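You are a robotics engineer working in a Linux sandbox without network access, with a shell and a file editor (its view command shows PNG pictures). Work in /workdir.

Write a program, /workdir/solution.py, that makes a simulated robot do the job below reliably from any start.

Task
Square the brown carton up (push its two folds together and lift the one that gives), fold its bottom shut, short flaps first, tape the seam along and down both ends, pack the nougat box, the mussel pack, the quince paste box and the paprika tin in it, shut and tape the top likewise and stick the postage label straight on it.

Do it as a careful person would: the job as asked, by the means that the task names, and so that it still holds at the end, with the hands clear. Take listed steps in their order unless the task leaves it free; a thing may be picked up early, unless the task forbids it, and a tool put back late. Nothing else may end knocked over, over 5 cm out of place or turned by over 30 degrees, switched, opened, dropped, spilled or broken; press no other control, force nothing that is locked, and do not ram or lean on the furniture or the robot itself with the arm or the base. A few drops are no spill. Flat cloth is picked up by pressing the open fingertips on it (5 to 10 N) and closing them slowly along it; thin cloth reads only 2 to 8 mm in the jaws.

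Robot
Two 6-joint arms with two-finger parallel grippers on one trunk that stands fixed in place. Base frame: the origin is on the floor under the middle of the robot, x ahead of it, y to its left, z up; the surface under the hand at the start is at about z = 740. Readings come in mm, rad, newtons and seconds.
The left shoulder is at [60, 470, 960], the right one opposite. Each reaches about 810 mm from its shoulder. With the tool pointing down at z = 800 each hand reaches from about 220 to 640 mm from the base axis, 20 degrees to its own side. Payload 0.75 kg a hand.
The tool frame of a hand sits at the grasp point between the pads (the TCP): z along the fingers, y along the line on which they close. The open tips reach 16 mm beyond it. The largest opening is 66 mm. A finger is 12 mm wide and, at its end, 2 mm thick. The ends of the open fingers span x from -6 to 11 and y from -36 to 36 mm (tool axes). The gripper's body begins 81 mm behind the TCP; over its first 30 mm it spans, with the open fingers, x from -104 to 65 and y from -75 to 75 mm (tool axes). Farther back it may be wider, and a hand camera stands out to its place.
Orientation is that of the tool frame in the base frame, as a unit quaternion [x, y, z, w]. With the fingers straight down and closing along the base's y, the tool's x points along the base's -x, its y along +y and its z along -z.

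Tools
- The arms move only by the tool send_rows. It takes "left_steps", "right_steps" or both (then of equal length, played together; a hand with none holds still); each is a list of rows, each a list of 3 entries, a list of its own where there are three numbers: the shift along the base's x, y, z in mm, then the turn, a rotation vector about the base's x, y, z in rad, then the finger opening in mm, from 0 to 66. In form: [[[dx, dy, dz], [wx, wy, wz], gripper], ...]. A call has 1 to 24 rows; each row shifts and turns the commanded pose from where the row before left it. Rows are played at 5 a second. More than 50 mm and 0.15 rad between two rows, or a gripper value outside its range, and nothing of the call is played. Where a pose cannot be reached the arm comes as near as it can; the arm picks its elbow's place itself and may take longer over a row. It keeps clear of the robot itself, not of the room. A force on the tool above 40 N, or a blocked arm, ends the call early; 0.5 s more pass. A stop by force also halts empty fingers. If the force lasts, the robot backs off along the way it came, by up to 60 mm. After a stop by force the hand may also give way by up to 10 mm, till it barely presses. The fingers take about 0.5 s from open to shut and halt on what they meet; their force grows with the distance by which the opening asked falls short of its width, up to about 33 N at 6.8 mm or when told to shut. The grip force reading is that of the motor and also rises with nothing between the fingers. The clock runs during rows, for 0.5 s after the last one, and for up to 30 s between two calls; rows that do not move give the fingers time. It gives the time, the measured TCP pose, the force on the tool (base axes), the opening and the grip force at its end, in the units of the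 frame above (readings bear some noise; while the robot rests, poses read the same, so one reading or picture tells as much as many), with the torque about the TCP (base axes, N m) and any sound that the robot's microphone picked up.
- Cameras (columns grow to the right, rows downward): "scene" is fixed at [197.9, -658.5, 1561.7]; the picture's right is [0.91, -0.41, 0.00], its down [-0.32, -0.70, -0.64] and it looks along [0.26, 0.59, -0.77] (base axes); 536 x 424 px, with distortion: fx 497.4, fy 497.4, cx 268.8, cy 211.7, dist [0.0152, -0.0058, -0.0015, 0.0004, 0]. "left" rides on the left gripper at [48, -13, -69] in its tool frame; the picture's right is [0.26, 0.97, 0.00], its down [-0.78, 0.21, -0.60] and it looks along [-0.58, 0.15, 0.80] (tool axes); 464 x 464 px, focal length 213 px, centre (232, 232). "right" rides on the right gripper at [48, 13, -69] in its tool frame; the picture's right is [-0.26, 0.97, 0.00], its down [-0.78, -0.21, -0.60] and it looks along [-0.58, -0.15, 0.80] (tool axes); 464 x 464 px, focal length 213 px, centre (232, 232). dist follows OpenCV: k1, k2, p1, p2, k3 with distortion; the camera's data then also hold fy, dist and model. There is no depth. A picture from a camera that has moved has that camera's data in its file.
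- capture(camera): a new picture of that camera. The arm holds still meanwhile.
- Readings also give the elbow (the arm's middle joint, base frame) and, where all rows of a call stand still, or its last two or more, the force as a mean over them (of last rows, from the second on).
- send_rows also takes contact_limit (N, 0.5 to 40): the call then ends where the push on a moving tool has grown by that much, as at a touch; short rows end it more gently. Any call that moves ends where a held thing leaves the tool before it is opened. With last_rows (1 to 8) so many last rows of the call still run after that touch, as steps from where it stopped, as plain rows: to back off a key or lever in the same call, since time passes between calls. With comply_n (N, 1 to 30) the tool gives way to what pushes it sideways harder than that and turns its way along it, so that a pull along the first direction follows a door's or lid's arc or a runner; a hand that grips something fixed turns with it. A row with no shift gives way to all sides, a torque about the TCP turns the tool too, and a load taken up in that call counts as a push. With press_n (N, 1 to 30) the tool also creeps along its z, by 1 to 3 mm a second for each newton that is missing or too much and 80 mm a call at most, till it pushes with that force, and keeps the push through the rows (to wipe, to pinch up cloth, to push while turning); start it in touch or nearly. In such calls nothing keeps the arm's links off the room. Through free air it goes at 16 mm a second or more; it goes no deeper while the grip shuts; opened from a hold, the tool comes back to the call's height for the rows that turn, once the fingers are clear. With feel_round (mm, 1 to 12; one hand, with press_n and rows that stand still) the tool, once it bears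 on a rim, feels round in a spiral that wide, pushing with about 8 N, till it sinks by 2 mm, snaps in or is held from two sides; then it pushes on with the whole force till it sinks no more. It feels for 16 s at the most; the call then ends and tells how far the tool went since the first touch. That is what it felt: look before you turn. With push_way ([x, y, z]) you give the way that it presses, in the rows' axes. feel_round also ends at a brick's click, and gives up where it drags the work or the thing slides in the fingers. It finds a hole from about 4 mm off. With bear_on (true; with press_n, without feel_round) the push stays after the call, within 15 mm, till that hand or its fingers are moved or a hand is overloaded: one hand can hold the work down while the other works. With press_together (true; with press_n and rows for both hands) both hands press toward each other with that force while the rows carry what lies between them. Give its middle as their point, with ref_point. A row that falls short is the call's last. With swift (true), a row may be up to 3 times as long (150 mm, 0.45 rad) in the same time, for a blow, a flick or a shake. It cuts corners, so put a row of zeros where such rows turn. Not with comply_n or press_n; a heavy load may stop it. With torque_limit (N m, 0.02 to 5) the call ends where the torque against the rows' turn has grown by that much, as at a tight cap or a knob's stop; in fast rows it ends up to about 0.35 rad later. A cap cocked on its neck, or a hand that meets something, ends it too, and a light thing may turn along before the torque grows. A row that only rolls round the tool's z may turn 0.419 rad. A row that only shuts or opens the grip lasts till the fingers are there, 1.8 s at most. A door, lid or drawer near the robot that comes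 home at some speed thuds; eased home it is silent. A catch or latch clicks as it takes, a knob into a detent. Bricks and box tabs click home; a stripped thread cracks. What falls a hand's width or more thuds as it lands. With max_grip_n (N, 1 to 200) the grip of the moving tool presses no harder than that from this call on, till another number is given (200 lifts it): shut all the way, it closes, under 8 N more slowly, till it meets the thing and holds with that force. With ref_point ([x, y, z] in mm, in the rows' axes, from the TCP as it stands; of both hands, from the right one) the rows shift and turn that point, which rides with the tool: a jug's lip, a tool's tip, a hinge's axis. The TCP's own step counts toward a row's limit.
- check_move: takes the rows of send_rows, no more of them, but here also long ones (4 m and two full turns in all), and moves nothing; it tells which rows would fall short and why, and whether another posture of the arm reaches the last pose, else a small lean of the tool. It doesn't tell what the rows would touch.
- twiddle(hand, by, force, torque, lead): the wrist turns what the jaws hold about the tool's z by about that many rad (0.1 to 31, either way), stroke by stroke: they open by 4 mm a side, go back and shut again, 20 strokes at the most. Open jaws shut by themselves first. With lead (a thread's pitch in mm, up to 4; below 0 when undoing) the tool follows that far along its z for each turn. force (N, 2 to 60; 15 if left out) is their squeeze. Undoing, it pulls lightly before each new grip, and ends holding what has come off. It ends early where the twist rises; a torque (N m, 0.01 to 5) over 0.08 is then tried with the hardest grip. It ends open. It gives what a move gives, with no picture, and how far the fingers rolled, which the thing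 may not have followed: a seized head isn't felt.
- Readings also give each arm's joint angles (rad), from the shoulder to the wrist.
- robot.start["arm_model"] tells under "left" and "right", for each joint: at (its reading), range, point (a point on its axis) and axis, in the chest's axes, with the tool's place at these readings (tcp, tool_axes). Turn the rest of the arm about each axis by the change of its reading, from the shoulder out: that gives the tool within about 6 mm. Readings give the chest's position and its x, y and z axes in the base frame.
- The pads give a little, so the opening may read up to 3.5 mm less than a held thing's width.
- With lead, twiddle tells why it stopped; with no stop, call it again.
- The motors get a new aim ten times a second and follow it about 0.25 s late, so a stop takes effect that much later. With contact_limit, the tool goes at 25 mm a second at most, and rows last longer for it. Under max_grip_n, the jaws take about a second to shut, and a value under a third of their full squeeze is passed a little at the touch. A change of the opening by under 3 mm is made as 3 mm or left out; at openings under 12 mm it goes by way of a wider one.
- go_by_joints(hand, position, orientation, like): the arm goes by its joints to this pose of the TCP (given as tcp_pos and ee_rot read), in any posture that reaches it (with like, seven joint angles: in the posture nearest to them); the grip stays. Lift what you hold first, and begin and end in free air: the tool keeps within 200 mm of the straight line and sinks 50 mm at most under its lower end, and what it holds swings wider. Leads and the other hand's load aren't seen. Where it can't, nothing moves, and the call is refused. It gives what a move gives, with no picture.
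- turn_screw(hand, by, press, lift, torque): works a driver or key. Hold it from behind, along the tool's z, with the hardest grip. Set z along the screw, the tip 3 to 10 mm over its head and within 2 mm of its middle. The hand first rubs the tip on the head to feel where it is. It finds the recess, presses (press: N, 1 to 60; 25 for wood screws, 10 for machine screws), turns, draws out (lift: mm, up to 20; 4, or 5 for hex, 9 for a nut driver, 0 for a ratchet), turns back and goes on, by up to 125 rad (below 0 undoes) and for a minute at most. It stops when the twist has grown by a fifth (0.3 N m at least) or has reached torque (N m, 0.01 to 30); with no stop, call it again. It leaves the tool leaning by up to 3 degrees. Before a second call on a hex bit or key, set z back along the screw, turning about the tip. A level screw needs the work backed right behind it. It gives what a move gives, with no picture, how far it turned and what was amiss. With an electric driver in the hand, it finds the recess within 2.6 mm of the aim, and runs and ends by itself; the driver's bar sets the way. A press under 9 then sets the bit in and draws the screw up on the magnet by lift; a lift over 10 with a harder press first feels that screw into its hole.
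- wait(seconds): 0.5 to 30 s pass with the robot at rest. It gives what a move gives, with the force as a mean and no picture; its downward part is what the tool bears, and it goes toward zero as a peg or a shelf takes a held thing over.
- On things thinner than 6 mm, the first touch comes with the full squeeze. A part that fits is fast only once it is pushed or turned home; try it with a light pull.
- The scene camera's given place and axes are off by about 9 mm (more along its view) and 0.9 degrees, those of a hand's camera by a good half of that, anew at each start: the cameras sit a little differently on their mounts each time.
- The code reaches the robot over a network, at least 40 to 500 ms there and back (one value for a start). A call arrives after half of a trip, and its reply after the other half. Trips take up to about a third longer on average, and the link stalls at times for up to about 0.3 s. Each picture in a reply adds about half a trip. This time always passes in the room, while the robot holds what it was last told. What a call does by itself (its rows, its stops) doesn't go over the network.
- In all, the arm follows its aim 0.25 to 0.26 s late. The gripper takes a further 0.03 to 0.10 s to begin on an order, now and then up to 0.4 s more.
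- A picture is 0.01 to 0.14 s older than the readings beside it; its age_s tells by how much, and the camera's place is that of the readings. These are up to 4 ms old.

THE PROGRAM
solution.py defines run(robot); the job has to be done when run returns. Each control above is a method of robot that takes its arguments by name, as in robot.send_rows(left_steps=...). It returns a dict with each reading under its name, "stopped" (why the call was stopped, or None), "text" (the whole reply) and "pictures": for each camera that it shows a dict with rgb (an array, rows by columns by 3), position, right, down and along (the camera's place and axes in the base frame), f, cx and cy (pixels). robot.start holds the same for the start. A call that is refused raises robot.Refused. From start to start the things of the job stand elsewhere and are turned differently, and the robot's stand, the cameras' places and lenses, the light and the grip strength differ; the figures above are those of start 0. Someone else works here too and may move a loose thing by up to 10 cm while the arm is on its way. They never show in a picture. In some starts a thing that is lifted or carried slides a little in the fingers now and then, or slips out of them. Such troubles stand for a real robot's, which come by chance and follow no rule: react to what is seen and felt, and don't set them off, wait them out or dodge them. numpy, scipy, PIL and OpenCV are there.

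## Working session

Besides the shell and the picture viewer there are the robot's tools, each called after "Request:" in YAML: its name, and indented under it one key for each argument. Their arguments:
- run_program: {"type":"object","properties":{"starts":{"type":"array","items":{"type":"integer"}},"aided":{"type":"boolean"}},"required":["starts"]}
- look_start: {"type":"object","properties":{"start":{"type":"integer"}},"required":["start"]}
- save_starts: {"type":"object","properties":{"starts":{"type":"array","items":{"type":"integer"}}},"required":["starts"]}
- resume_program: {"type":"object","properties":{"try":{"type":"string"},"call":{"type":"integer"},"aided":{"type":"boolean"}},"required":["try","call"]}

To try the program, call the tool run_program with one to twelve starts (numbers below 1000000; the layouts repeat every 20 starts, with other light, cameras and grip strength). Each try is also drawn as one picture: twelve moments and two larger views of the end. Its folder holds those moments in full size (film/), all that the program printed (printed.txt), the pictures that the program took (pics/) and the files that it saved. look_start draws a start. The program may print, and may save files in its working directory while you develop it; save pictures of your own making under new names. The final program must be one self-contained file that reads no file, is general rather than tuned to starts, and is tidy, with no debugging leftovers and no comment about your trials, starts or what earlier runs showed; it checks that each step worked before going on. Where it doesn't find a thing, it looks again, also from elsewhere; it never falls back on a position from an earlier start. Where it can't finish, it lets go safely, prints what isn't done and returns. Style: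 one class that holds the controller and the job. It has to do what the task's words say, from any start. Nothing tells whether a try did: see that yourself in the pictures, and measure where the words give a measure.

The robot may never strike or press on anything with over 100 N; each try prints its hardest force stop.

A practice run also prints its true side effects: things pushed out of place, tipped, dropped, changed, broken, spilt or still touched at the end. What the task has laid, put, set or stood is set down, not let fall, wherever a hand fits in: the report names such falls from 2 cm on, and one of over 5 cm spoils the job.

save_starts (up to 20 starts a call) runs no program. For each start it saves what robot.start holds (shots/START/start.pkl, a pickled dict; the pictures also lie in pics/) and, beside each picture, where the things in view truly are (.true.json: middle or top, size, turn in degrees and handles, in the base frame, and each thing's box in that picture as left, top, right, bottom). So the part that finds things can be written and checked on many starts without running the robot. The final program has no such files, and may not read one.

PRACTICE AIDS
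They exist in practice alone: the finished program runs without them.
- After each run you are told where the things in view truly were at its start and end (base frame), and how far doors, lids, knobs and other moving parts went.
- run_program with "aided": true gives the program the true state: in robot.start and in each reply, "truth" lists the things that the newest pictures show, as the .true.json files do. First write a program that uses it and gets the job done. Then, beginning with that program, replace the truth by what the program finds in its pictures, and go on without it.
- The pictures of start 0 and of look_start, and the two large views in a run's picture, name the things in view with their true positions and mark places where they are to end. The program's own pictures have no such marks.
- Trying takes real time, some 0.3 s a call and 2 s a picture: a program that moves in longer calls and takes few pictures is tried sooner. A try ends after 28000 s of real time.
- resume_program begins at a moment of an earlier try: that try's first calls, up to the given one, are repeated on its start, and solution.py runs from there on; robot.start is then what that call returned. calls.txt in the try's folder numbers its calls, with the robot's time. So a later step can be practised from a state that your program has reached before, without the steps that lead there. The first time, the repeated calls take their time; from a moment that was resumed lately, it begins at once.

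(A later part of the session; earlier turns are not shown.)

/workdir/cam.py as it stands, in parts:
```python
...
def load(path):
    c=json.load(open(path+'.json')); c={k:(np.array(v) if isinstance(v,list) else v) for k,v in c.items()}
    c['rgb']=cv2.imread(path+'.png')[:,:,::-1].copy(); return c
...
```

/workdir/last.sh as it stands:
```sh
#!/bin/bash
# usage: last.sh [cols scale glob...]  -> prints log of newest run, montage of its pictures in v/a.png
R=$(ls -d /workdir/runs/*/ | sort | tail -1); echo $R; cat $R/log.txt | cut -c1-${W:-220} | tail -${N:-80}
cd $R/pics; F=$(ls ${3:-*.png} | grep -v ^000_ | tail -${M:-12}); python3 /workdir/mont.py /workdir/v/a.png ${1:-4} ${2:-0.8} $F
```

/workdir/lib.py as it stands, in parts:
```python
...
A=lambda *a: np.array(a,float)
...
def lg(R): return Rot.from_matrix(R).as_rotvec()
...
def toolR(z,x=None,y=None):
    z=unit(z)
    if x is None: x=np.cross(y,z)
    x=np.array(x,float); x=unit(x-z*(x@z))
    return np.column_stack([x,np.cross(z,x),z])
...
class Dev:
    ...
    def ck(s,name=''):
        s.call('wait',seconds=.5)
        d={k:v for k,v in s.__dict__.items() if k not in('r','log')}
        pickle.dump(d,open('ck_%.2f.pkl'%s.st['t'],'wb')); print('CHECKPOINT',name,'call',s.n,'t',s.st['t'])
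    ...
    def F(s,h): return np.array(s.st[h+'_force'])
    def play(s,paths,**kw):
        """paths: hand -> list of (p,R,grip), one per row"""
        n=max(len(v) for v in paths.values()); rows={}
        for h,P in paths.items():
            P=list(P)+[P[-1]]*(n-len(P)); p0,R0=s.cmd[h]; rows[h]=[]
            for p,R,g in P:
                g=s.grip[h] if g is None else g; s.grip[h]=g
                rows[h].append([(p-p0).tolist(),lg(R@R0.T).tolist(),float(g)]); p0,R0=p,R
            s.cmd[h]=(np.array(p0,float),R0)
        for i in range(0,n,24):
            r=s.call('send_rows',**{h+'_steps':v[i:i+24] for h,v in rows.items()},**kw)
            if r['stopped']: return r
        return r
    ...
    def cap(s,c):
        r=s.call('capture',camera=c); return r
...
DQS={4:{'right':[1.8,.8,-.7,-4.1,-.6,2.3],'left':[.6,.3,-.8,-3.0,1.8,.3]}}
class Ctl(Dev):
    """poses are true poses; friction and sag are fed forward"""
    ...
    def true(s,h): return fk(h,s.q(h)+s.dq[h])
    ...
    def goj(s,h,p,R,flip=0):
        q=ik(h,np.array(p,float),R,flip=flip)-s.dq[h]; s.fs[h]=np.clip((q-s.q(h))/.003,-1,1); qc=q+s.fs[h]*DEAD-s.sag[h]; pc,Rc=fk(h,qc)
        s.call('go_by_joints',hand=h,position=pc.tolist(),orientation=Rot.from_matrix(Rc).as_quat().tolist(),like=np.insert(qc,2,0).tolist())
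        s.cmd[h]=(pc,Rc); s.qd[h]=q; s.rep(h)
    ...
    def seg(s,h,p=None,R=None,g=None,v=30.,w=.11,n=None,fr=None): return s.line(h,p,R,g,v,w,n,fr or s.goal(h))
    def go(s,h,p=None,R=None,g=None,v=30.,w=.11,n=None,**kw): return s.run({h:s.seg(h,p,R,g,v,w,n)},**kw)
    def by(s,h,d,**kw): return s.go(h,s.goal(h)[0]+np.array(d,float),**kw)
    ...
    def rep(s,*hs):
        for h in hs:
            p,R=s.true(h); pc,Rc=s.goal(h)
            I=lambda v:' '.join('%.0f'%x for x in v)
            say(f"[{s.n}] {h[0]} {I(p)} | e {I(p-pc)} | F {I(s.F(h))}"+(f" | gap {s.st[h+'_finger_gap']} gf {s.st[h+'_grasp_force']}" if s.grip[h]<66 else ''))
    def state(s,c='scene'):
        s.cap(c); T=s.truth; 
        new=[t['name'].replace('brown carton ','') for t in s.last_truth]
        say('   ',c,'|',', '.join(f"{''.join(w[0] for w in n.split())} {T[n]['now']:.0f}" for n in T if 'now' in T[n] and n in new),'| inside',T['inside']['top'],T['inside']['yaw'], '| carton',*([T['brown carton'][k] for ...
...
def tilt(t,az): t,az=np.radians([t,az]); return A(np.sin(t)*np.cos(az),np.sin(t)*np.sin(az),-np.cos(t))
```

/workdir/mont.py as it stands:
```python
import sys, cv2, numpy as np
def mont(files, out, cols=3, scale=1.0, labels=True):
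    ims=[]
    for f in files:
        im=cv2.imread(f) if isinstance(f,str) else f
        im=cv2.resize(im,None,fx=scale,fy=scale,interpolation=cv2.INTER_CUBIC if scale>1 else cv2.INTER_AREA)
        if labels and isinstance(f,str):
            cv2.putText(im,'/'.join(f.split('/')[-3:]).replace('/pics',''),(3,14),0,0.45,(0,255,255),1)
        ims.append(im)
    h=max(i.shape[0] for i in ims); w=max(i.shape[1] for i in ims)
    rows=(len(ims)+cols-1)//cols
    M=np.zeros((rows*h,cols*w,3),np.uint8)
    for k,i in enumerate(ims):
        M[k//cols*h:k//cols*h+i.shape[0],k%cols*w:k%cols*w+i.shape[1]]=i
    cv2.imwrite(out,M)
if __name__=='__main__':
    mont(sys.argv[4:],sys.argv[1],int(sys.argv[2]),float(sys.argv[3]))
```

View /workdir/start0/pics/000_scene.png

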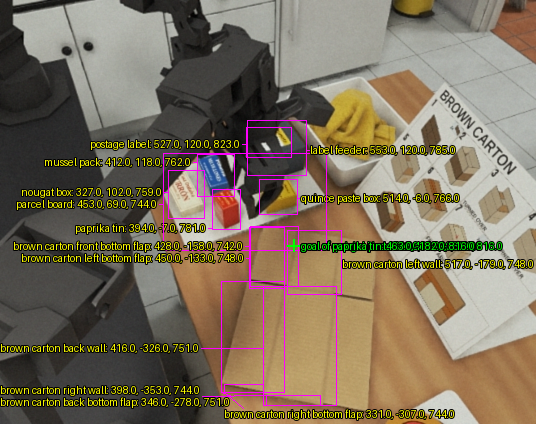

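```bash
cd /workdir && python3 -c "
import json,glob
f=glob.glob('shots/6/pics/*scene*.true.json')[0]
d=json.load(open(f))
for t in (d if isinstance(d,list) else d.get('things',d)): print(t)
"; ls runs/003_start4/pics runs/009_start6 runs/009_start6/pics; cat runs/009_start6/log.txt | tail -40
```

```text
{'name': 'brown carton', 'centre': [431.0, -128.0, 742.0], 'size': [210.0, 96.0, 4.0], 'yaw': -90.0, 'tilt': 0, 'foot_top_z': [740.0, 743.0]}
{'name': 'nougat box', 'centre': [572.0, 200.0, 759.0], 'size': [135.0, 52.0, 22.0], 'yaw': 87.0, 'tilt': 0, 'foot_top_z': [748.0, 770.0], 'box': [243, 108, 289, 160]}
{'name': 'brown carton inside', 'top': [388.0, -128.0, 816.0], 'size': [198.0, 133.0], 'yaw': -90.0}
{'name': 'mussel pack', 'centre': [486.0, 193.0, 762.0], 'size': [100.0, 56.0, 28.0], 'yaw': 82.0, 'tilt': 0, 'foot_top_z': [748.0, 776.0], 'box': [222, 132, 261, 177]}
{'name': 'quince paste box', 'centre': [398.0, 326.0, 766.0], 'size': [50.0, 70.0, 36.0], 'yaw': 81.0, 'tilt': 0, 'foot_top_z': [748.0, 784.0], 'box': [177, 122, 200, 149]}
{'name': 'paprika tin', 'centre': [518.0, 315.0, 781.0], 'size': [48.0, 38.0, 66.0], 'yaw': 91.0, 'tilt': 0, 'foot_top_z': [748.0, 814.0], 'box': [216, 94, 234, 126]}
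{'name': 'postage label', 'centre': [372.0, 203.0, 823.0], 'size': [76.0, 114.0, 0.0], 'yaw': 85.0, 'tilt': 0, 'foot_top_z': [822.0, 824.0], 'box': [178, 145, 228, 193]}
{'name': 'label feeder', 'centre': [346.0, 206.0, 785.0], 'size': [120.0, 118.0, 75.0], 'yaw': 85.0, 'tilt': 0, 'foot_top_z': [748.0, 823.0], 'box': [156, 145, 224, 215]}
{'name': 'brown carton left bottom flap', 'centre': [349.0, -95.0, 748.0], 'handles': [[321.0, -118.0, 749.0]], 'moves': 'turns', 'axis': [0.0, -1.0, 0.03], 'pivot': [386.0, -95.0, 748.0], 'now': 0.0, 'shut_open': [90.0, 0.0], 'box': [276, 283, 299, 306]}
{'name': 'brown carton front bottom flap', 'centre': [345.0, -128.0, 742.0], 'handles': [[317.0, -94.0, 742.0]], 'moves': 'turns', 'axis': [0.0, 1.0, 0.0], 'pivot': [382.0, -128.0, 742.0], 'now': 0.0, 'shut_open': [90.0, 0.0], 'box': [280, 292, 299, 332]}
{'name': 'brown carton left wall', 'centre': [431.0, -95.0, 748.0], 'moves': 'turns', 'axis': [-1.0, 0.0, 0.0], 'pivot': [431.0, -168.0, 749.0], 'now': 2.0, 'shut_open': [90.0, 0.0], 'box': [281, 228, 329, 291]}
{'name': 'parcel board', 'centre': [451.0, 246.0, 744.0], 'size': [235.0, 330.0, 8.0], 'yaw': 85.0, 'tilt': 0, 'foot_top_z': [740.0, 748.0], 'box': [143, 88, 294, 217]}
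{'name': 'brown carton left top flap', 'centre': [512.0, -95.0, 748.0], 'handles': [[540.0, -95.0, 748.0]], 'moves': 'turns', 'axis': [0.0, 1.0, -0.03], 'pivot': [475.0, -95.0, 748.0], 'now': 0.0, 'shut_open': [90.0, 0.0], 'box': [295, 215, 350, 267]}
{'name': 'brown carton back bottom flap', 'centre': [346.0, -273.0, 751.0], 'handles': [[317.0, -307.0, 751.0]], 'moves': 'turns', 'axis': [0.0, -1.0, 0.0], 'pivot': [382.0, -273.0, 751.0], 'now': 0.0, 'shut_open': [90.0, 0.0], 'box': [281, 293, 357, 386]}
{'name': 'brown carton front top flap', 'centre': [516.0, -128.0, 742.0], 'handles': [[544.0, -128.0, 742.0]], 'moves': 'turns', 'axis': [0.0, -1.0, 0.0], 'pivot': [479.0, -128.0, 742.0], 'now': 0.0, 'shut_open': [90.0, 0.0], 'box': [322, 214, 353, 267]}
{'name': 'brown carton back wall', 'centre': [431.0, -273.0, 751.0], 'moves': 'turns', 'axis': [-1.0, 0.0, 0.0], 'pivot': [431.0, -378.0, 749.0], 'now': 178.0, 'shut_open': [90.0, 0.0], 'box': [299, 267, 389, 366]}
runs/003_start4/pics:
000_left.json
000_left.png
000_right.json
000_right.png
000_scene.json
000_scene.png
005_right.json
005_right.png
007_right.json
007_right.png
010_right.json
010_right.png
012_right.json
012_right.png
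015_right.json
015_right.png
017_right.json
017_right.png
019_left.json
019_left.png
022_left.json
022_left.png
023_scene.json
023_scene.png

runs/009_start6:
calls.txt
ck_60.80.pkl
ck_74.90.pkl
film
film.png
log.txt
pics
printed.txt
solution.py

runs/009_start6/pics:
081_scene.json
081_scene.png
085_scene.json
085_scene.png
087_scene.json
087_scene.png
089_scene.json
089_scene.png
091_scene.json
091_scene.png
093_scene.json
093_scene.png
094_right.json
094_right.png
095_left.json
095_left.png
097_scene.json
097_scene.png
099_scene.json
099_scene.png
101_scene.json
101_scene.png
103_scene.json
103_scene.png
[64] r 426 -344 771 | e -2 0 -1 | F 2 1 4
[65] r 425 -348 823 | e -2 -2 -3 | F -2 -1 -6
[66] l 429 24 822 | e -2 1 -13 | F 9 -8 -6
[67] l 430 -12 853 | e -0 1 -4 | F -14 15 0
[68] l 430 -13 824 | e -1 1 -2 | F 3 -1 4
    scene | lbf 0, fbf -0, lw 2, ltf 0, bbf 0, ftf -0, bw 178, btf 0 | inside [392.0, -125.0, 816.0] -90.0 | carton [434.0, -125.0, 742.0] -90.0 0
[71] l 428 -12 765 | e -2 1 -2 | F 2 -2 8
[71] r 432 -346 775 | e 2 1 7 | F -12 -4 23
[72] r 437 -322 776 | e 7 -3 7 | F -7 -7 13
    scene | lbf 0, fbf 0, lw 2, ltf 0, bbf 0, ftf 0, bw 178, btf 0 | inside [404.0, -103.0, 820.0] -90.0 | carton [446.0, -100.0, 745.0] -90.0 2
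[74] l 429 -16 766 | e -1 3 -3 | F -12 14 3
[74] r 435 -317 775 | e 5 -2 4 | F -2 -3 2
    scene | lbf 0, fbf 0, lw 2, ltf 0, bbf 0, ftf 0, bw 178, btf 0 | inside [402.0, -97.0, 820.0] -90.0 | carton [444.0, -95.0, 745.0] -90.0 2
[76] l 432 -17 765 | e 2 6 -3 | F -16 23 8
[76] r 435 -315 775 | e 4 -5 4 | F -9 -9 13
    scene | lbf 0, fbf 0, lw 2, ltf 0, bbf 0, ftf 0, bw 178, btf 0 | inside [403.0, -96.0, 820.0] -91.0 | carton [446.0, -94.0, 745.0] -91.0 2
[78] l 435 -18 764 | e 5 10 -4 | F -17 29 10
[78] r 437 -315 775 | e 6 -11 4 | F -14 -14 16
    scene | lbf 0, fbf 0, lw 2, ltf 0, bbf 0, ftf 0, bw 178, btf 0 | inside [406.0, -96.0, 820.0] -91.0 | carton [448.0, -94.0, 745.0] -91.0 2
[80] l 438 -20 765 | e 7 14 -3 | F -16 29 10
[80] r 439 -309 776 | e 8 -10 4 | F -7 -11 14
    scene | lbf 0, fbf 0, lw 2, ltf 0, bbf 0, ftf 0, bw 178, btf 0 | inside [409.0, -97.0, 820.0] -91.0 | carton [451.0, -96.0, 745.0] -91.0 2
[84] r 433 -300 776 | e 2 -1 -0 | F 1 -1 -4
[84] l 434 -27 765 | e 4 7 -3 | F -10 16 7
    scene | lbf 0, fbf 0, lw 2, ltf 0, bbf 0, ftf 0, bw 178, btf 0 | inside [405.0, -106.0, 820.0] -91.0 | carton [448.0, -104.0, 745.0] -91.0 2
[86] r 431 -299 779 | e 1 0 -3 | F 0 -1 -7
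[86] l 432 -29 765 | e 2 5 -3 | F -9 12 4
    scene | lbf 0, fbf 0, lw 2, ltf 0, bbf 0, ftf 0, bw 178, btf 0 | inside [405.0, -108.0, 820.0] -90.0 | carton [447.0, -106.0, 745.0] -90.0 2
[88] r 431 -299 787 | e 1 1 -3 | F 6 2 -7
[88] l 432 -29 764 | e 1 5 -4 | F -9 10 5
    scene | lbf 0, fbf 0, lw 2, ltf 0, bbf 0, ftf 0, bw 178, btf 0 | inside [405.0, -109.0, 820.0] -90.0 | carton [447.0, -106.0, 745.0] -90.0 2
[90] r 431 -299 803 | e 0 0 -3 | F 5 1 -6
[90] l 432 -30 765 | e 1 4 -4 | F -7 11 6
    scene | lbf 0, fbf 0, lw 2, ltf 0, bbf 0, ftf 0, bw 178, btf 0 | inside [405.0, -109.0, 820.0] -90.0 | carton [447.0, -106.0, 745.0] -90.0 2
```

```bash
cd /workdir && python3 mont.py v/a.png 4 1.0 runs/003_start4/pics/0{05,07,10,12,15,17}_right.png runs/003_start4/pics/0{19,22}_left.png && python3 mont.py v/b.png 2 1.5 runs/009_start6/pics/094_right.png runs/009_start6/pics/095_left.png
```

```text
(no output)
```

View /workdir/v/a.png

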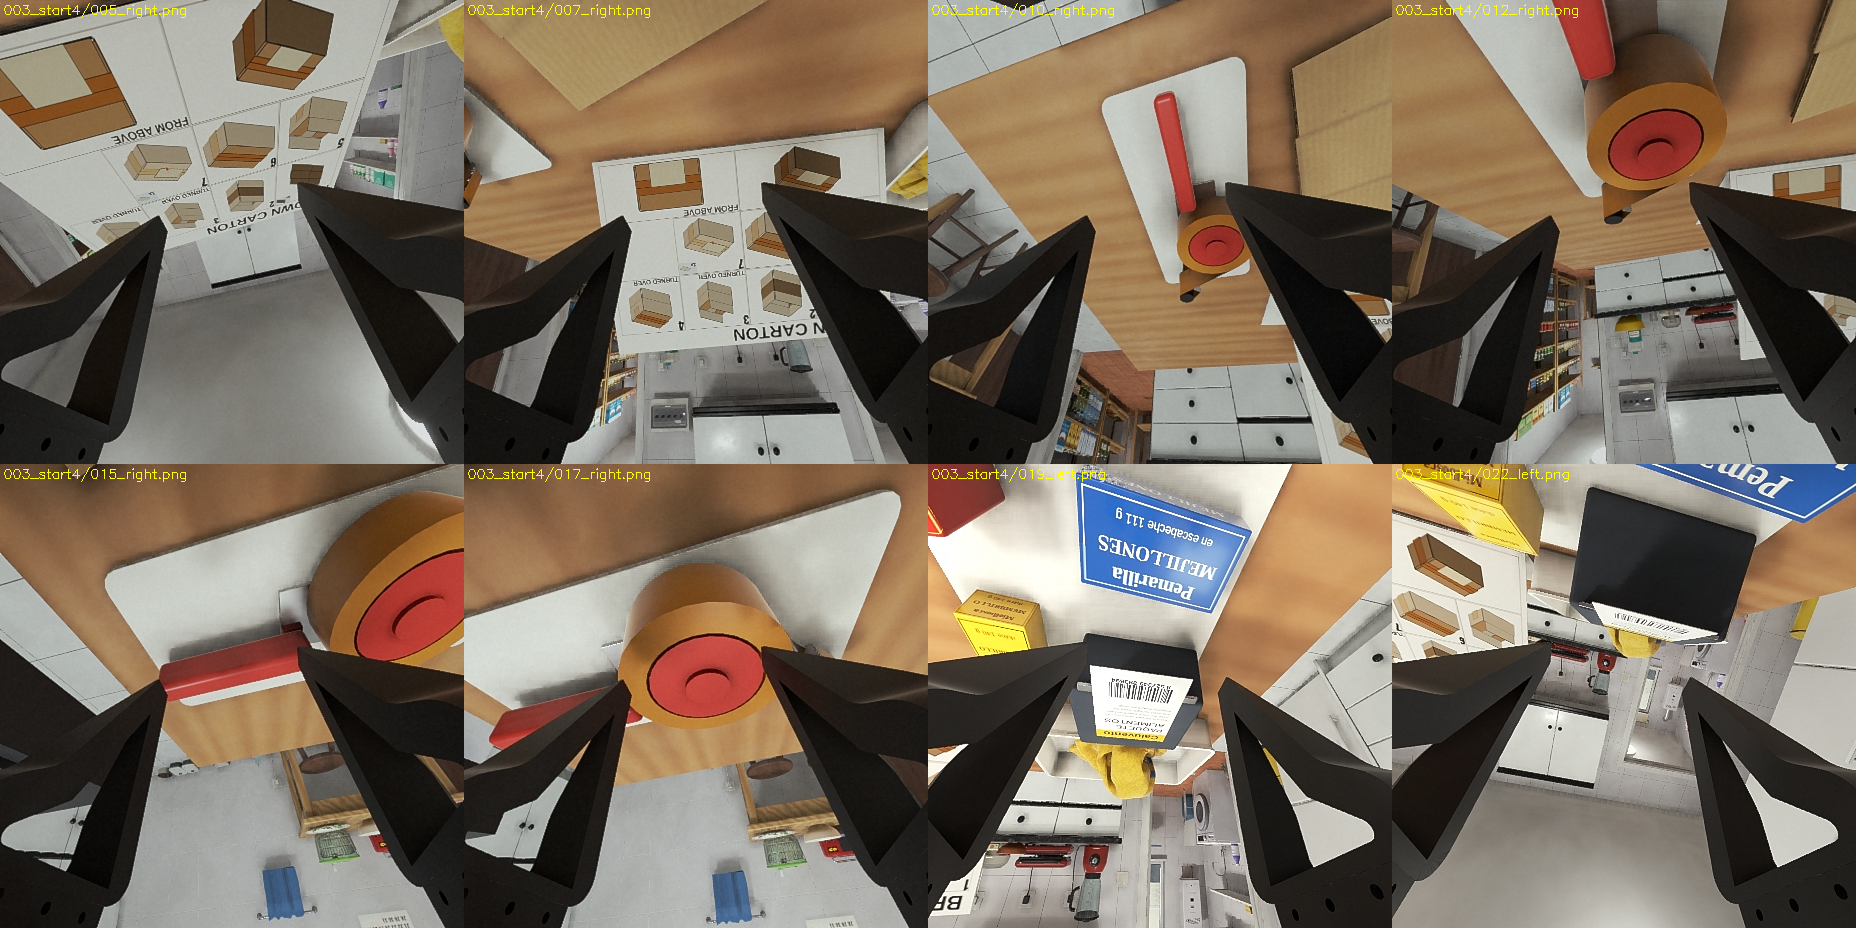

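View /workdir/v/b.png

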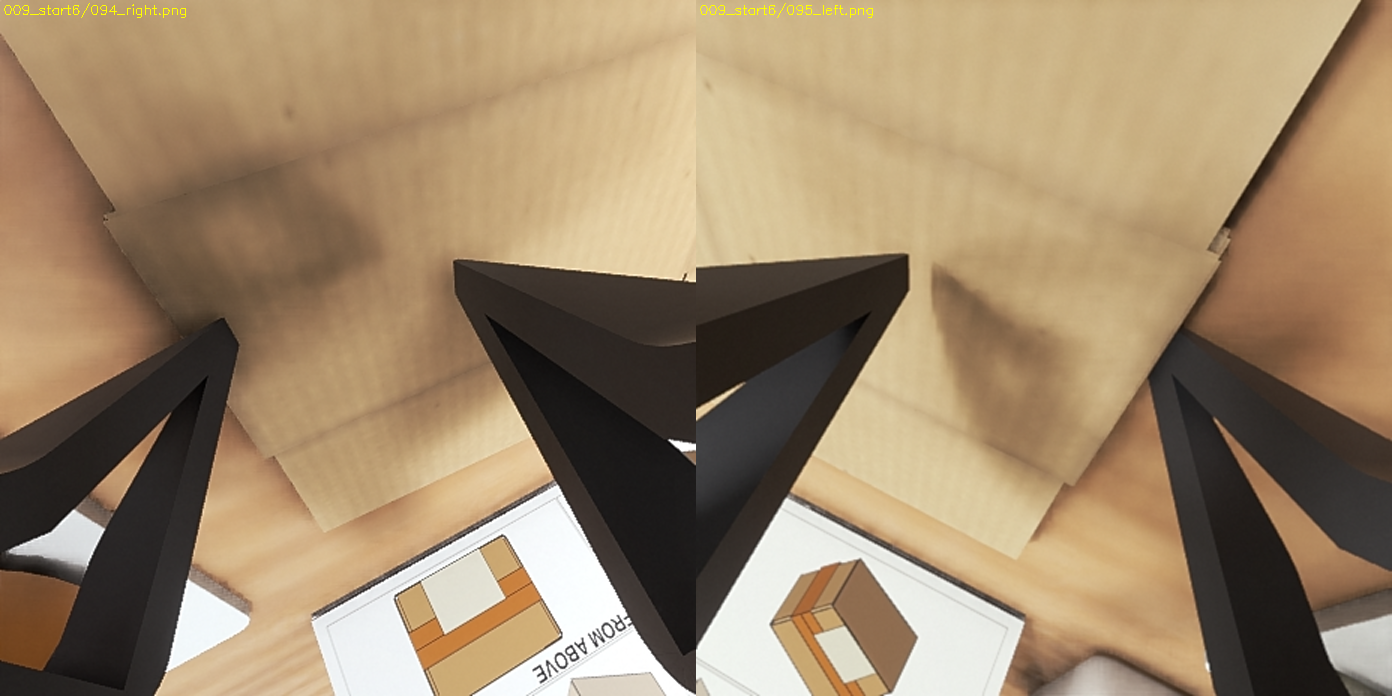

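```bash
cd /workdir && cat > solution.py <<'EOF'
import sys; sys.path.insert(0,'/workdir')
from lib import *
def run(robot):
    d=Ctl(robot,DQS[6])
    def side(t,az):
        R=toolR(tilt(t,az),tilt(90,az)); return R,A(8,0,16)
    RL,tl=side(19,-90); RR,tr=side(19,90)
    d.by('left',[0,0,60]); d.by('right',[0,0,60])
    d.goj('left',A(434,0,850)-RL@tl,RL); d.goj('right',A(434,-388,850)-RR@tr,RR)
    d.run({'left':d.seg('left',A(434,-5,770)-RL@tl),'right':d.seg('right',A(434,-388,770)-RR@tr)})
    d.state(); d.ck('above')
    d.run({'left':d.seg('left',A(434,-8,742)-RL@tl,v=10),'right':d.seg('right',A(434,-388,742)-RR@tr,v=10)})
    d.cap('right'); d.cap('left')
    for k in range(1,7):
        r=d.run({'left':d.seg('left',A(434,-12-5*k,742)-RL@tl,n=3),'right':d.seg('right',A(434,-380+5*k,742)-RR@tr,n=3)}); d.state()
        if r['stopped'] or d.F('left')[1]-d.F('right')[1]>52: break
    d.cap('right'); d.cap('left')
    for k in range(5):
        d.by('right',[0,1,10],n=4); d.rep('left'); d.state()
    d.cap('right'); d.cap('left')
EOF
```

```text
(no output)
```

Request:
resume_program:
  try: "runs/009_start6"
  call: 70
  aided: true

```text
start 6: the program crashed; ended at 61 s after 1 calls; force stops 0; side effects: none; picture: runs/010_start6/film.png
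truly, at the start (base frame, mm): brown carton middle [431.0, -128.0, 742.0], turned -90.0 degrees; nougat box middle [572.0, 200.0, 759.0], turned 87.0 degrees; brown carton inside top [388.0, -128.0, 816.0], turned -90.0 degrees; mussel pack middle [486.0, 193.0, 762.0], turned 82.0 degrees; quince paste box middle [398.0, 326.0, 766.0], turned 81.0 degrees; paprika tin middle [518.0, 315.0, 781.0], turned 91.0 degrees; postage label middle [372.0, 203.0, 823.0], turned 85.0 degrees; label feeder middle [346.0, 206.0, 785.0], turned 85.0 degrees; brown carton left bottom flap middle [349.0, -95.0, 748.0], turned to 0.0 degrees (shut 90.0, open 0.0); brown carton front bottom flap middle [345.0, -128.0, 742.0], turned to 0.0 degrees (shut 90.0, open 0.0); brown carton left wall middle [431.0, -95.0, 748.0], turned to 2.0 degrees (shut 90.0, open 0.0); parcel board middle [451.0, 246.0, 744.0], turned 85.0 degrees; brown carton left top flap middle [512.0, -95.0, 748.0], turned to 0.0 degrees (shut 90.0, open 0.0); brown carton back bottom flap middle [346.0, -273.0, 751.0], turned to 0.0 degrees (shut 90.0, open 0.0); brown carton front top flap middle [516.0, -128.0, 742.0], turned to 0.0 degrees (shut 90.0, open 0.0); brown carton back wall middle [431.0, -273.0, 751.0], turned to 178.0 degrees (shut 90.0, open 0.0)
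truly, at the end (base frame, mm): brown carton middle [434.0, -125.0, 742.0], turned -90.0 degrees; nougat box middle [572.0, 200.0, 759.0], turned 87.0 degrees; brown carton inside top [392.0, -125.0, 816.0], turned -90.0 degrees; mussel pack middle [486.0, 193.0, 762.0], turned 82.0 degrees; quince paste box middle [398.0, 326.0, 766.0], turned 81.0 degrees; paprika tin middle [518.0, 315.0, 781.0], turned 91.0 degrees; postage label middle [372.0, 203.0, 823.0], turned 85.0 degrees; brown carton back wall middle [435.0, -270.0, 751.0], turned to 178.0 degrees (shut 90.0, open 0.0); brown carton left wall middle [434.0, -92.0, 748.0], turned to 2.0 degrees (shut 90.0, open 0.0); brown carton back bottom flap middle [350.0, -270.0, 751.0], turned to 0.2 degrees (shut 90.0, open 0.0); brown carton left bottom flap middle [352.0, -93.0, 748.0], turned to 0.1 degrees (shut 90.0, open 0.0); brown carton left top flap middle [515.0, -92.0, 748.0], turned to 0.1 degrees (shut 90.0, open 0.0); brown carton back top flap middle [520.0, -269.0, 751.0], turned to 0.2 degrees (shut 90.0, open 0.0); brown carton front bottom flap middle [349.0, -126.0, 742.0], turned to -0.0 degrees (shut 90.0, open 0.0); red tape gun middle [468.0, -492.0, 777.0], turned -1.0 degrees; brown carton front top flap middle [519.0, -124.0, 742.0], turned to -0.0 degrees (shut 90.0, open 0.0)
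truly, parts that move: brown carton left bottom flap turns from 90 (shut) to 0 (open) degrees: 0 at the start, 0 to 0.1 on the way, 0.1 at the end; brown carton front bottom flap turns from 90 (shut) to 0 (open) degrees: 0 at the start, 0 to 0 on the way, -0 at the end; brown carton left wall turns from 90 (shut) to 0 (open) degrees: 2 at the start, 2 to 2 on the way, 2 at the end; brown carton left top flap turns from 90 (shut) to 0 (open) degrees: 0 at the start, 0 to 0.1 on the way, 0.1 at the end; brown carton back bottom flap turns from 90 (shut) to 0 (open) degrees: 0 at the start, 0 to 0.2 on the way, 0.2 at the end; brown carton front top flap turns from 90 (shut) to 0 (open) degrees: 0 at the start, 0 to 0 on the way, -0 at the end; brown carton back wall turns from 90 (shut) to 0 (open) degrees: 178 at the start, 178 to 178 on the way, 178 at the end; brown carton right bottom flap turns from 90 (shut) to 0 (open) degrees: -0 at the start, -0 to 0.2 on the way, 0.2 at the end
loaded /workdir/runs/009_start6/ck_60.80.pkl
Traceback (most recent call last):
  File "solution.py", line 8, in run
    d.by('left',[0,0,60]); d.by('right',[0,0,60])
    ~~~~^^^^^^^^^^^^^^^^^
  File "/workdir/lib.py", line 143, in by
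    def by(s,h,d,**kw): return s.go(h,s.goal(h)[0]+np.array(d,float),**kw)
                               ~~~~^^^^^^^^^^^^^^^^^^^^^^^^^^^^^^^^^^^^^^^
  File "/workdir/lib.py", line 142, in go
    def go(s,h,p=None,R=None,g=None,v=30.,w=.11,n=None,**kw): return s.run({h:s.seg(h,p,R,g,v,w,n)},**kw)
                                                                     ~~~~~^^^^^^^^^^^^^^^^^^^^^^^^^^^^^^^
  File "/workdir/lib.py", line 136, in run
    r=s.play(out,**kw); s.rep(*paths)
  File "/workdir/lib.py", line 87, in play
    r=s.call('send_rows',**{h+'_steps':v[i:i+24] for h,v in rows.items()},**kw)
  File "/workdir/lib.py", line 67, in call
    r=getattr(s.r,name)(**kw); s.n+=1
Refused: row 1 steps farther than a row can; nothing moved
```

```bash
cd /workdir && M=16 ./last.sh 4 0.9
```

```text
/workdir/runs/010_start6/cat: /workdir/runs/010_start6//log.txt: No such file or directory
./last.sh: line 4: cd: /workdir/runs/010_start6//pics: No such file or directory
ls: cannot access '*.png': No such file or directory
Traceback (most recent call last):
  File "/workdir/mont.py", line 17, in <module>
    mont(sys.argv[4:],sys.argv[1],int(sys.argv[2]),float(sys.argv[3]))
    ~~~~^^^^^^^^^^^^^^^^^^^^^^^^^^^^^^^^^^^^^^^^^^^^^^^^^^^^^^^^^^^^^^
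  File "/workdir/mont.py", line 10, in mont
    h=max(i.shape[0] for i in ims); w=max(i.shape[1] for i in ims)
ValueError: max() iterable argument is empty
```

View /workdir/v/a.png

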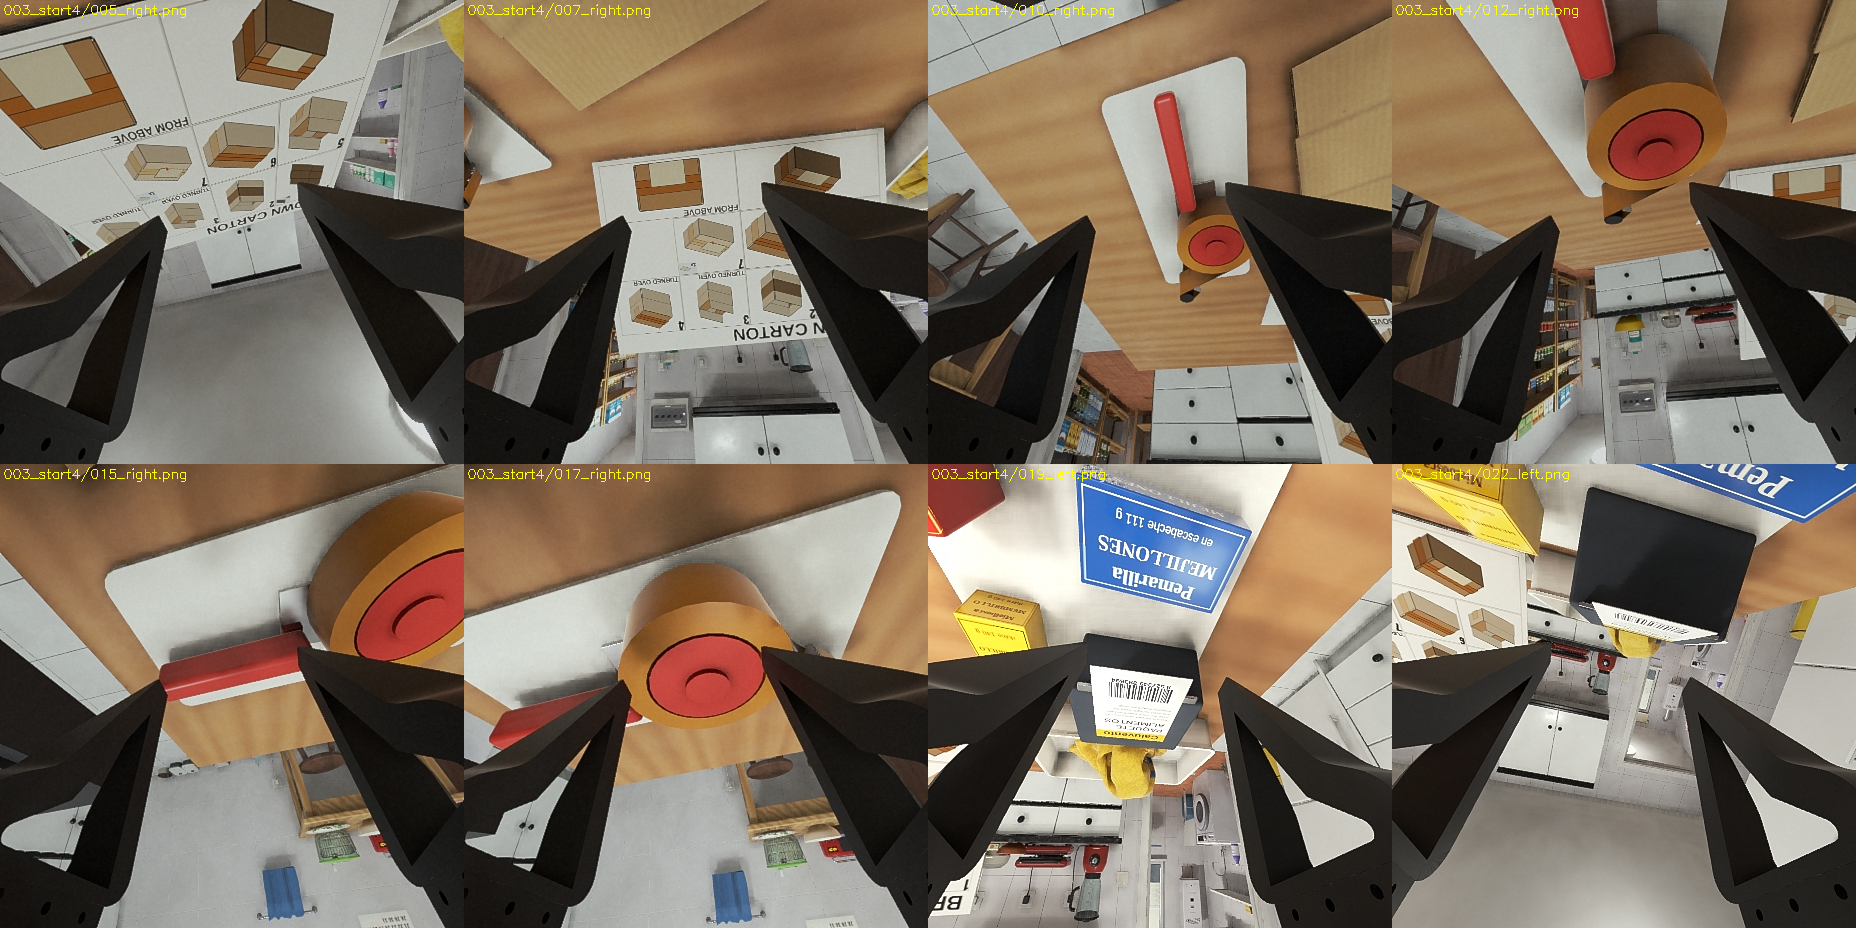

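```bash
cd /workdir && python3 - <<'EOF'
s=open('lib.py').read()
old=s[s.index("        n=max(len(v) for v in paths.values()); rows={}"):s.index("        for i in range(0,n,24):")]
new='''        n=max(len(v) for v in paths.values()); rows={h:[] for h in paths}
        for i in range(n):
            step={}
            for h,P in paths.items():
                p,R,g=P[min(i,len(P)-1)]; p0,R0=s.cmd[h]; g=s.grip[h] if g is None else g; s.grip[h]=g
                step[h]=(p-p0,lg(R@R0.T),float(g)); s.cmd[h]=(np.array(p,float),R)
            m=int(max(max(np.linalg.norm(a)/49,np.linalg.norm(b)/.148) for a,b,g in step.values()))+1
            for h,(a,b,g) in step.items(): rows[h]+=[[(a/m).tolist(),(b/m).tolist(),g]]*m
        n=len(next(iter(rows.values())))
'''
open('lib.py','w').write(s.replace(old,new))
EOF
```

```text
(no output)
```

Request:
resume_program:
  try: "runs/009_start6"
  call: 70
  aided: true

```text
start 6: the program ran to its end; ended at 85 s after 34 calls; force stops 1, the hardest at 40 N; side effects: carton left is still touched; picture: runs/011_start6/film.png
truly, at the start (base frame, mm): brown carton middle [431.0, -128.0, 742.0], turned -90.0 degrees; nougat box middle [572.0, 200.0, 759.0], turned 87.0 degrees; brown carton inside top [388.0, -128.0, 816.0], turned -90.0 degrees; mussel pack middle [486.0, 193.0, 762.0], turned 82.0 degrees; quince paste box middle [398.0, 326.0, 766.0], turned 81.0 degrees; paprika tin middle [518.0, 315.0, 781.0], turned 91.0 degrees; postage label middle [372.0, 203.0, 823.0], turned 85.0 degrees; label feeder middle [346.0, 206.0, 785.0], turned 85.0 degrees; brown carton left bottom flap middle [349.0, -95.0, 748.0], turned to 0.0 degrees (shut 90.0, open 0.0); brown carton front bottom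 flap middle [345.0, -128.0, 742.0], turned to 0.0 degrees (shut 90.0, open 0.0); brown carton left wall middle [431.0, -95.0, 748.0], turned to 2.0 degrees (shut 90.0, open 0.0); parcel board middle [451.0, 246.0, 744.0], turned 85.0 degrees; brown carton left top flap middle [512.0, -95.0, 748.0], turned to 0.0 degrees (shut 90.0, open 0.0); brown carton back bottom flap middle [346.0, -273.0, 751.0], turned to 0.0 degrees (shut 90.0, open 0.0); brown carton front top flap middle [516.0, -128.0, 742.0], turned to 0.0 degrees (shut 90.0, open 0.0); brown carton back wall middle [431.0, -273.0, 751.0], turned to 178.0 degrees (shut 90.0, open 0.0)
truly, at the end (base frame, mm): brown carton middle [437.0, -129.0, 742.0], turned -90.0 degrees; nougat box middle [572.0, 200.0, 759.0], turned 87.0 degrees; brown carton inside top [395.0, -128.0, 816.0], turned -90.0 degrees; mussel pack middle [486.0, 193.0, 762.0], turned 82.0 degrees; quince paste box middle [398.0, 326.0, 766.0], turned 81.0 degrees; paprika tin middle [518.0, 315.0, 781.0], turned 91.0 degrees; postage label middle [372.0, 203.0, 823.0], turned 85.0 degrees; brown carton left wall middle [437.0, -96.0, 748.0], turned to 2.0 degrees (shut 90.0, open 0.0); brown carton left top flap middle [519.0, -97.0, 748.0], turned to 0.1 degrees (shut 90.0, open 0.0); brown carton left bottom flap middle [356.0, -96.0, 748.0], turned to 0.1 degrees (shut 90.0, open 0.0); tape gun board middle [460.0, -490.0, 744.0], turned -90.0 degrees; brown carton back wall middle [436.0, -274.0, 751.0], turned to 178.0 degrees (shut 90.0, open 0.0); red tape gun middle [466.0, -507.0, 777.0], turned -8.0 degrees; brown carton front top flap middle [522.0, -129.0, 742.0], turned to 0.0 degrees (shut 90.0, open 0.0); brown carton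 front bottom flap middle [352.0, -128.0, 742.0], turned to 0.0 degrees (shut 90.0, open 0.0); brown carton back top flap middle [521.0, -274.0, 751.0], turned to 0.2 degrees (shut 90.0, open 0.0)
truly, parts that move: brown carton left bottom flap turns from 90 (shut) to 0 (open) degrees: 0 at the start, 0 to 0.1 on the way, 0.1 at the end; brown carton front bottom flap turns from 90 (shut) to 0 (open) degrees: 0 at the start, 0 to 0 on the way, 0 at the end; brown carton left wall turns from 90 (shut) to 0 (open) degrees: 2 at the start, 2 to 2 on the way, 2 at the end; brown carton left top flap turns from 90 (shut) to 0 (open) degrees: 0 at the start, 0 to 0.1 on the way, 0.1 at the end; brown carton back bottom flap turns from 90 (shut) to 0 (open) degrees: 0 at the start, 0 to 0.2 on the way, 0.2 at the end; brown carton front top flap turns from 90 (shut) to 0 (open) degrees: 0 at the start, 0 to 0 on the way, 0 at the end; brown carton back wall turns from 90 (shut) to 0 (open) degrees: 178 at the start, 177.9 to 178 on the way, 178 at the end; brown carton back top flap turns from 90 (shut) to 0 (open) degrees: 0.2 at the start, 0.2 to 0.2 on the way, 0.2 at the end
loaded /workdir/runs/009_start6/ck_60.80.pkl
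CHECKPOINT above call 77 t 69.2
```

```bash
cd /workdir && M=16 ./last.sh 4 0.8
```

```text
/workdir/runs/011_start6/
[71] l 428 -11 870 | e -2 2 -16 | F -0 -2 -6
[72] r 427 -347 884 | e -1 -0 -2 | F -1 -1 -7
[73] l 432 14 848 | e -2 2 -14 | F 14 -14 -3
[74] r 434 -402 861 | e -0 -1 -2 | F -2 1 4
[75] l 431 10 779 | e -3 2 -3 | F -1 2 4
[75] r 435 -402 782 | e 1 -1 -0 | F 2 -0 4
    scene | lbf 0, fbf -0, lw 2, ltf 0, bbf 0, bw 178, btf 0 | inside [392.0, -125.0, 816.0] -90.0 | carton [434.0, -125.0, 742.0] -90.0 0
[78] l 433 5 754 | e -1 -0 -0 | F -10 12 6
[78] r 437 -398 760 | e 3 3 6 | F -8 4 15
[81] l 435 -3 755 | e 1 2 0 | F -12 15 6
[81] r 438 -395 758 | e 4 -8 4 | F -9 -10 15
    scene | lbf 0, lw 2, ltf 0, bw 178, rw 2, rtf 0, rbf 0 | inside [392.0, -125.0, 816.0] -90.0 | carton [434.0, -125.0, 742.0] -90.0 0
[83] l 436 -6 753 | e 2 4 -1 | F -12 15 7
[83] r 439 -393 758 | e 5 -10 3 | F -10 -15 19
    scene | lbf 0, lw 2, ltf 0, bw 178, rw 2, rtf 0, rbf 0 | inside [392.0, -125.0, 816.0] -90.0 | carton [434.0, -125.0, 742.0] -90.0 0
[85] l 436 -10 754 | e 2 4 -1 | F -12 18 7
[85] r 439 -390 758 | e 5 -12 3 | F -9 -15 14
    scene | lbf 0, lw 2, ltf 0, bw 178, rw 2, rtf 0, rbf 0 | inside [392.0, -128.0, 816.0] -90.0 | carton [434.0, -128.0, 742.0] -90.0 0
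[87] l 439 -11 754 | e 5 8 -1 | F -16 26 10
[87] r 440 -390 757 | e 6 -17 3 | F -8 -19 18
    scene | lbf 0, lw 2, ltf 0, bw 178, rw 2, rtf 0, rbf 0 | inside [394.0, -128.0, 816.0] -90.0 | carton [436.0, -128.0, 742.0] -90.0 0
  STOPPED stopped in row 3 (left hand): the force on the tool passed its limit at 40 N (the readings are from after the stop); the commanded pose is now the measured one
[89] l 441 -11 754 | e 7 13 -0 | F -2 2 4
[89] r 440 -390 758 | e 6 -22 3 | F 6 -1 4
    scene | lbf 0, lw 2, ltf 0, bw 178, rw 2, rtf 0, rbf 0 | inside [395.0, -128.0, 816.0] -90.0 | carton [437.0, -128.0, 742.0] -90.0 0
[93] r 440 -389 771 | e 1 0 3 | F 2 -1 -7
[93] l 440 -11 754 | e -0 -0 0 | F 5 -6 2
    scene | lbf 0, fbf 0, lw 2, ltf 0, ftf 0, bw 178, btf 0 | inside [395.0, -128.0, 816.0] -90.0 | carton [437.0, -129.0, 742.0] -90.0 0
[95] r 439 -388 779 | e -0 -0 2 | F -1 -1 -8
[95] l 440 -11 755 | e -0 -0 1 | F 6 -5 1
    scene | lbf 0, fbf 0, lw 2, ltf 0, ftf 0, bw 178, btf 0 | inside [395.0, -128.0, 816.0] -90.0 | carton [437.0, -129.0, 742.0] -90.0 0
[97] r 443 -387 791 | e 3 0 3 | F 3 0 -6
[97] l 440 -11 755 | e -0 -0 1 | F 5 -4 1
    scene | lbf 0, fbf 0, lw 2, ltf 0, ftf 0, bw 178, btf 0 | inside [395.0, -128.0, 816.0] -90.0 | carton [437.0, -129.0, 742.0] -90.0 0
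[99] r 445 -385 802 | e 5 0 4 | F -1 0 -6
[99] l 440 -11 755 | e -0 -1 1 | F 4 -4 1
    scene | lbf 0, fbf 0, lw 2, ltf 0, ftf 0, bw 178, btf 0 | inside [395.0, -128.0, 816.0] -90.0 | carton [437.0, -129.0, 742.0] -90.0 0
[101] r 445 -384 813 | e 5 0 5 | F 3 -0 -6
[101] l 440 -11 755 | e -0 -1 1 | F 4 -3 0
    scene | lbf 0, fbf 0, lw 2, ltf 0, ftf 0, bw 178, btf 0 | inside [395.0, -128.0, 816.0] -90.0 | carton [437.0, -129.0, 742.0] -90.0 0
```

```bash
cd /workdir && cat > solution.py <<'EOF'
import sys; sys.path.insert(0,'/workdir')
from lib import *
def run(robot):
    d=Ctl(robot,DQS[6])
    def side(t,az):
        R=toolR(tilt(t,az),tilt(90,az)); return R,A(8,0,16)
    RL,tl=side(19,-90); RR,tr=side(19,90)
    d.go('left',A(434,75,790)-RL@tl)
    d.go('right',A(434,-386,742)-RR@tr,v=10)
    d.go('right',A(434,-300,742)-RR@tr,v=10)
    d.go('right',A(434,-312,742)-RR@tr,v=10)
    d.state(); c=d.truth['brown carton']['centre']; yA=c[1]+105; yC=c[1]-250; x=c[0]
    d.go('left',A(x,yA+14,790)-RL@tl); d.go('left',A(x,yA+14,742)-RL@tl,v=12)
    d.state(); d.ck('ready')
    for k in range(1,14):
        r=d.run({'left':d.seg('left',A(x,yA+2-3*k,742)-RL@tl,n=2),'right':d.seg('right',A(x,yC-2+3*k,742)-RR@tr,n=2)})
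        if r['stopped'] or d.F('left')[1]>24: break
    d.state(); d.cap('right'); d.cap('left')
    for k in range(6):
        d.by('right',[0,1,10],n=4); d.rep('left'); d.state()
    d.cap('right'); d.cap('left')
EOF
```

```text
(no output)
```

Request:
resume_program:
  try: "runs/011_start6"
  call: 77
  aided: true

```text
start 6: the program ran to its end; ended at 101 s after 39 calls; force stops 0; side effects: carton right is still touched; carton left is still touched; picture: runs/012_start6/film.png
truly, at the start (base frame, mm): brown carton middle [431.0, -128.0, 742.0], turned -90.0 degrees; nougat box middle [572.0, 200.0, 759.0], turned 87.0 degrees; brown carton inside top [388.0, -128.0, 816.0], turned -90.0 degrees; mussel pack middle [486.0, 193.0, 762.0], turned 82.0 degrees; quince paste box middle [398.0, 326.0, 766.0], turned 81.0 degrees; paprika tin middle [518.0, 315.0, 781.0], turned 91.0 degrees; postage label middle [372.0, 203.0, 823.0], turned 85.0 degrees; label feeder middle [346.0, 206.0, 785.0], turned 85.0 degrees; brown carton left bottom flap middle [349.0, -95.0, 748.0], turned to 0.0 degrees (shut 90.0, open 0.0); brown carton front bottom flap middle [345.0, -128.0, 742.0], turned to 0.0 degrees (shut 90.0, open 0.0); brown carton left wall middle [431.0, -95.0, 748.0], turned to 2.0 degrees (shut 90.0, open 0.0); parcel board middle [451.0, 246.0, 744.0], turned 85.0 degrees; brown carton left top flap middle [512.0, -95.0, 748.0], turned to 0.0 degrees (shut 90.0, open 0.0); brown carton back bottom flap middle [346.0, -273.0, 751.0], turned to 0.0 degrees (shut 90.0, open 0.0); brown carton front top flap middle [516.0, -128.0, 742.0], turned to 0.0 degrees (shut 90.0, open 0.0); brown carton back wall middle [431.0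, -273.0, 751.0], turned to 178.0 degrees (shut 90.0, open 0.0)
truly, at the end (base frame, mm): nougat box middle [572.0, 199.0, 759.0], turned 87.0 degrees; brown carton inside top [395.0, -23.0, 830.0], turned -90.0 degrees; mussel pack middle [486.0, 192.0, 762.0], turned 82.0 degrees; quince paste box middle [398.0, 326.0, 766.0], turned 81.0 degrees; paprika tin middle [517.0, 314.0, 781.0], turned 91.0 degrees; postage label middle [372.0, 202.0, 823.0], turned 84.0 degrees; brown carton left wall middle [437.0, 0.0, 758.0], turned to 2.1 degrees (shut 90.0, open 0.0); brown carton left top flap middle [518.0, -1.0, 758.0], turned to 0.1 degrees (shut 90.0, open 0.0); brown carton left bottom flap middle [356.0, 0.0, 758.0], turned to 0.1 degrees (shut 90.0, open 0.0); brown carton front top flap middle [522.0, -34.0, 756.0], turned to 0.0 degrees (shut 90.0, open 0.0); brown carton front bottom flap middle [352.0, -33.0, 756.0], turned to 0.0 degrees (shut 90.0, open 0.0); brown carton right top flap middle [517.0, -210.0, 784.0], turned to 0.2 degrees (shut 90.0, open 0.0); brown carton back wall middle [436.0, -176.0, 786.0], turned to 178.0 degrees (shut 90.0, open 0.0); brown carton right bottom flap middle [354.0, -208.0, 784.0], turned to 0.2 degrees (shut 90.0, open 0.0); brown carton back top flap middle [521.0, -176.0, 786.0], turned to 0.2 degrees (shut 90.0, open 0.0); brown carton back bottom flap middle [351.0, -175.0, 786.0], turned to 0.2 degrees (shut 90.0, open 0.0)
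truly, parts that move: brown carton left bottom flap turns from 90 (shut) to 0 (open) degrees: 0 at the start, 0 to 0.1 on the way, 0.1 at the end; brown carton front bottom flap turns from 90 (shut) to 0 (open) degrees: 0 at the start, 0 to 0 on the way, 0 at the end; brown carton left wall turns from 90 (shut) to 0 (open) degrees: 2 at the start, 2 to 2.1 on the way, 2.1 at the end; brown carton left top flap turns from 90 (shut) to 0 (open) degrees: 0 at the start, 0 to 0.1 on the way, 0.1 at the end; brown carton back bottom flap turns from 90 (shut) to 0 (open) degrees: 0 at the start, 0 to 0.2 on the way, 0.2 at the end; brown carton front top flap turns from 90 (shut) to 0 (open) degrees: 0 at the start, 0 to 0 on the way, 0 at the end; brown carton back wall turns from 90 (shut) to 0 (open) degrees: 178 at the start, 178 to 178 on the way, 178 at the end; brown carton back top flap turns from 90 (shut) to 0 (open) degrees: 0.2 at the start, 0.2 to 0.2 on the way, 0.2 at the end
loaded /workdir/runs/011_start6/ck_69.20.pkl
CHECKPOINT ready call 86 t 78.5
```

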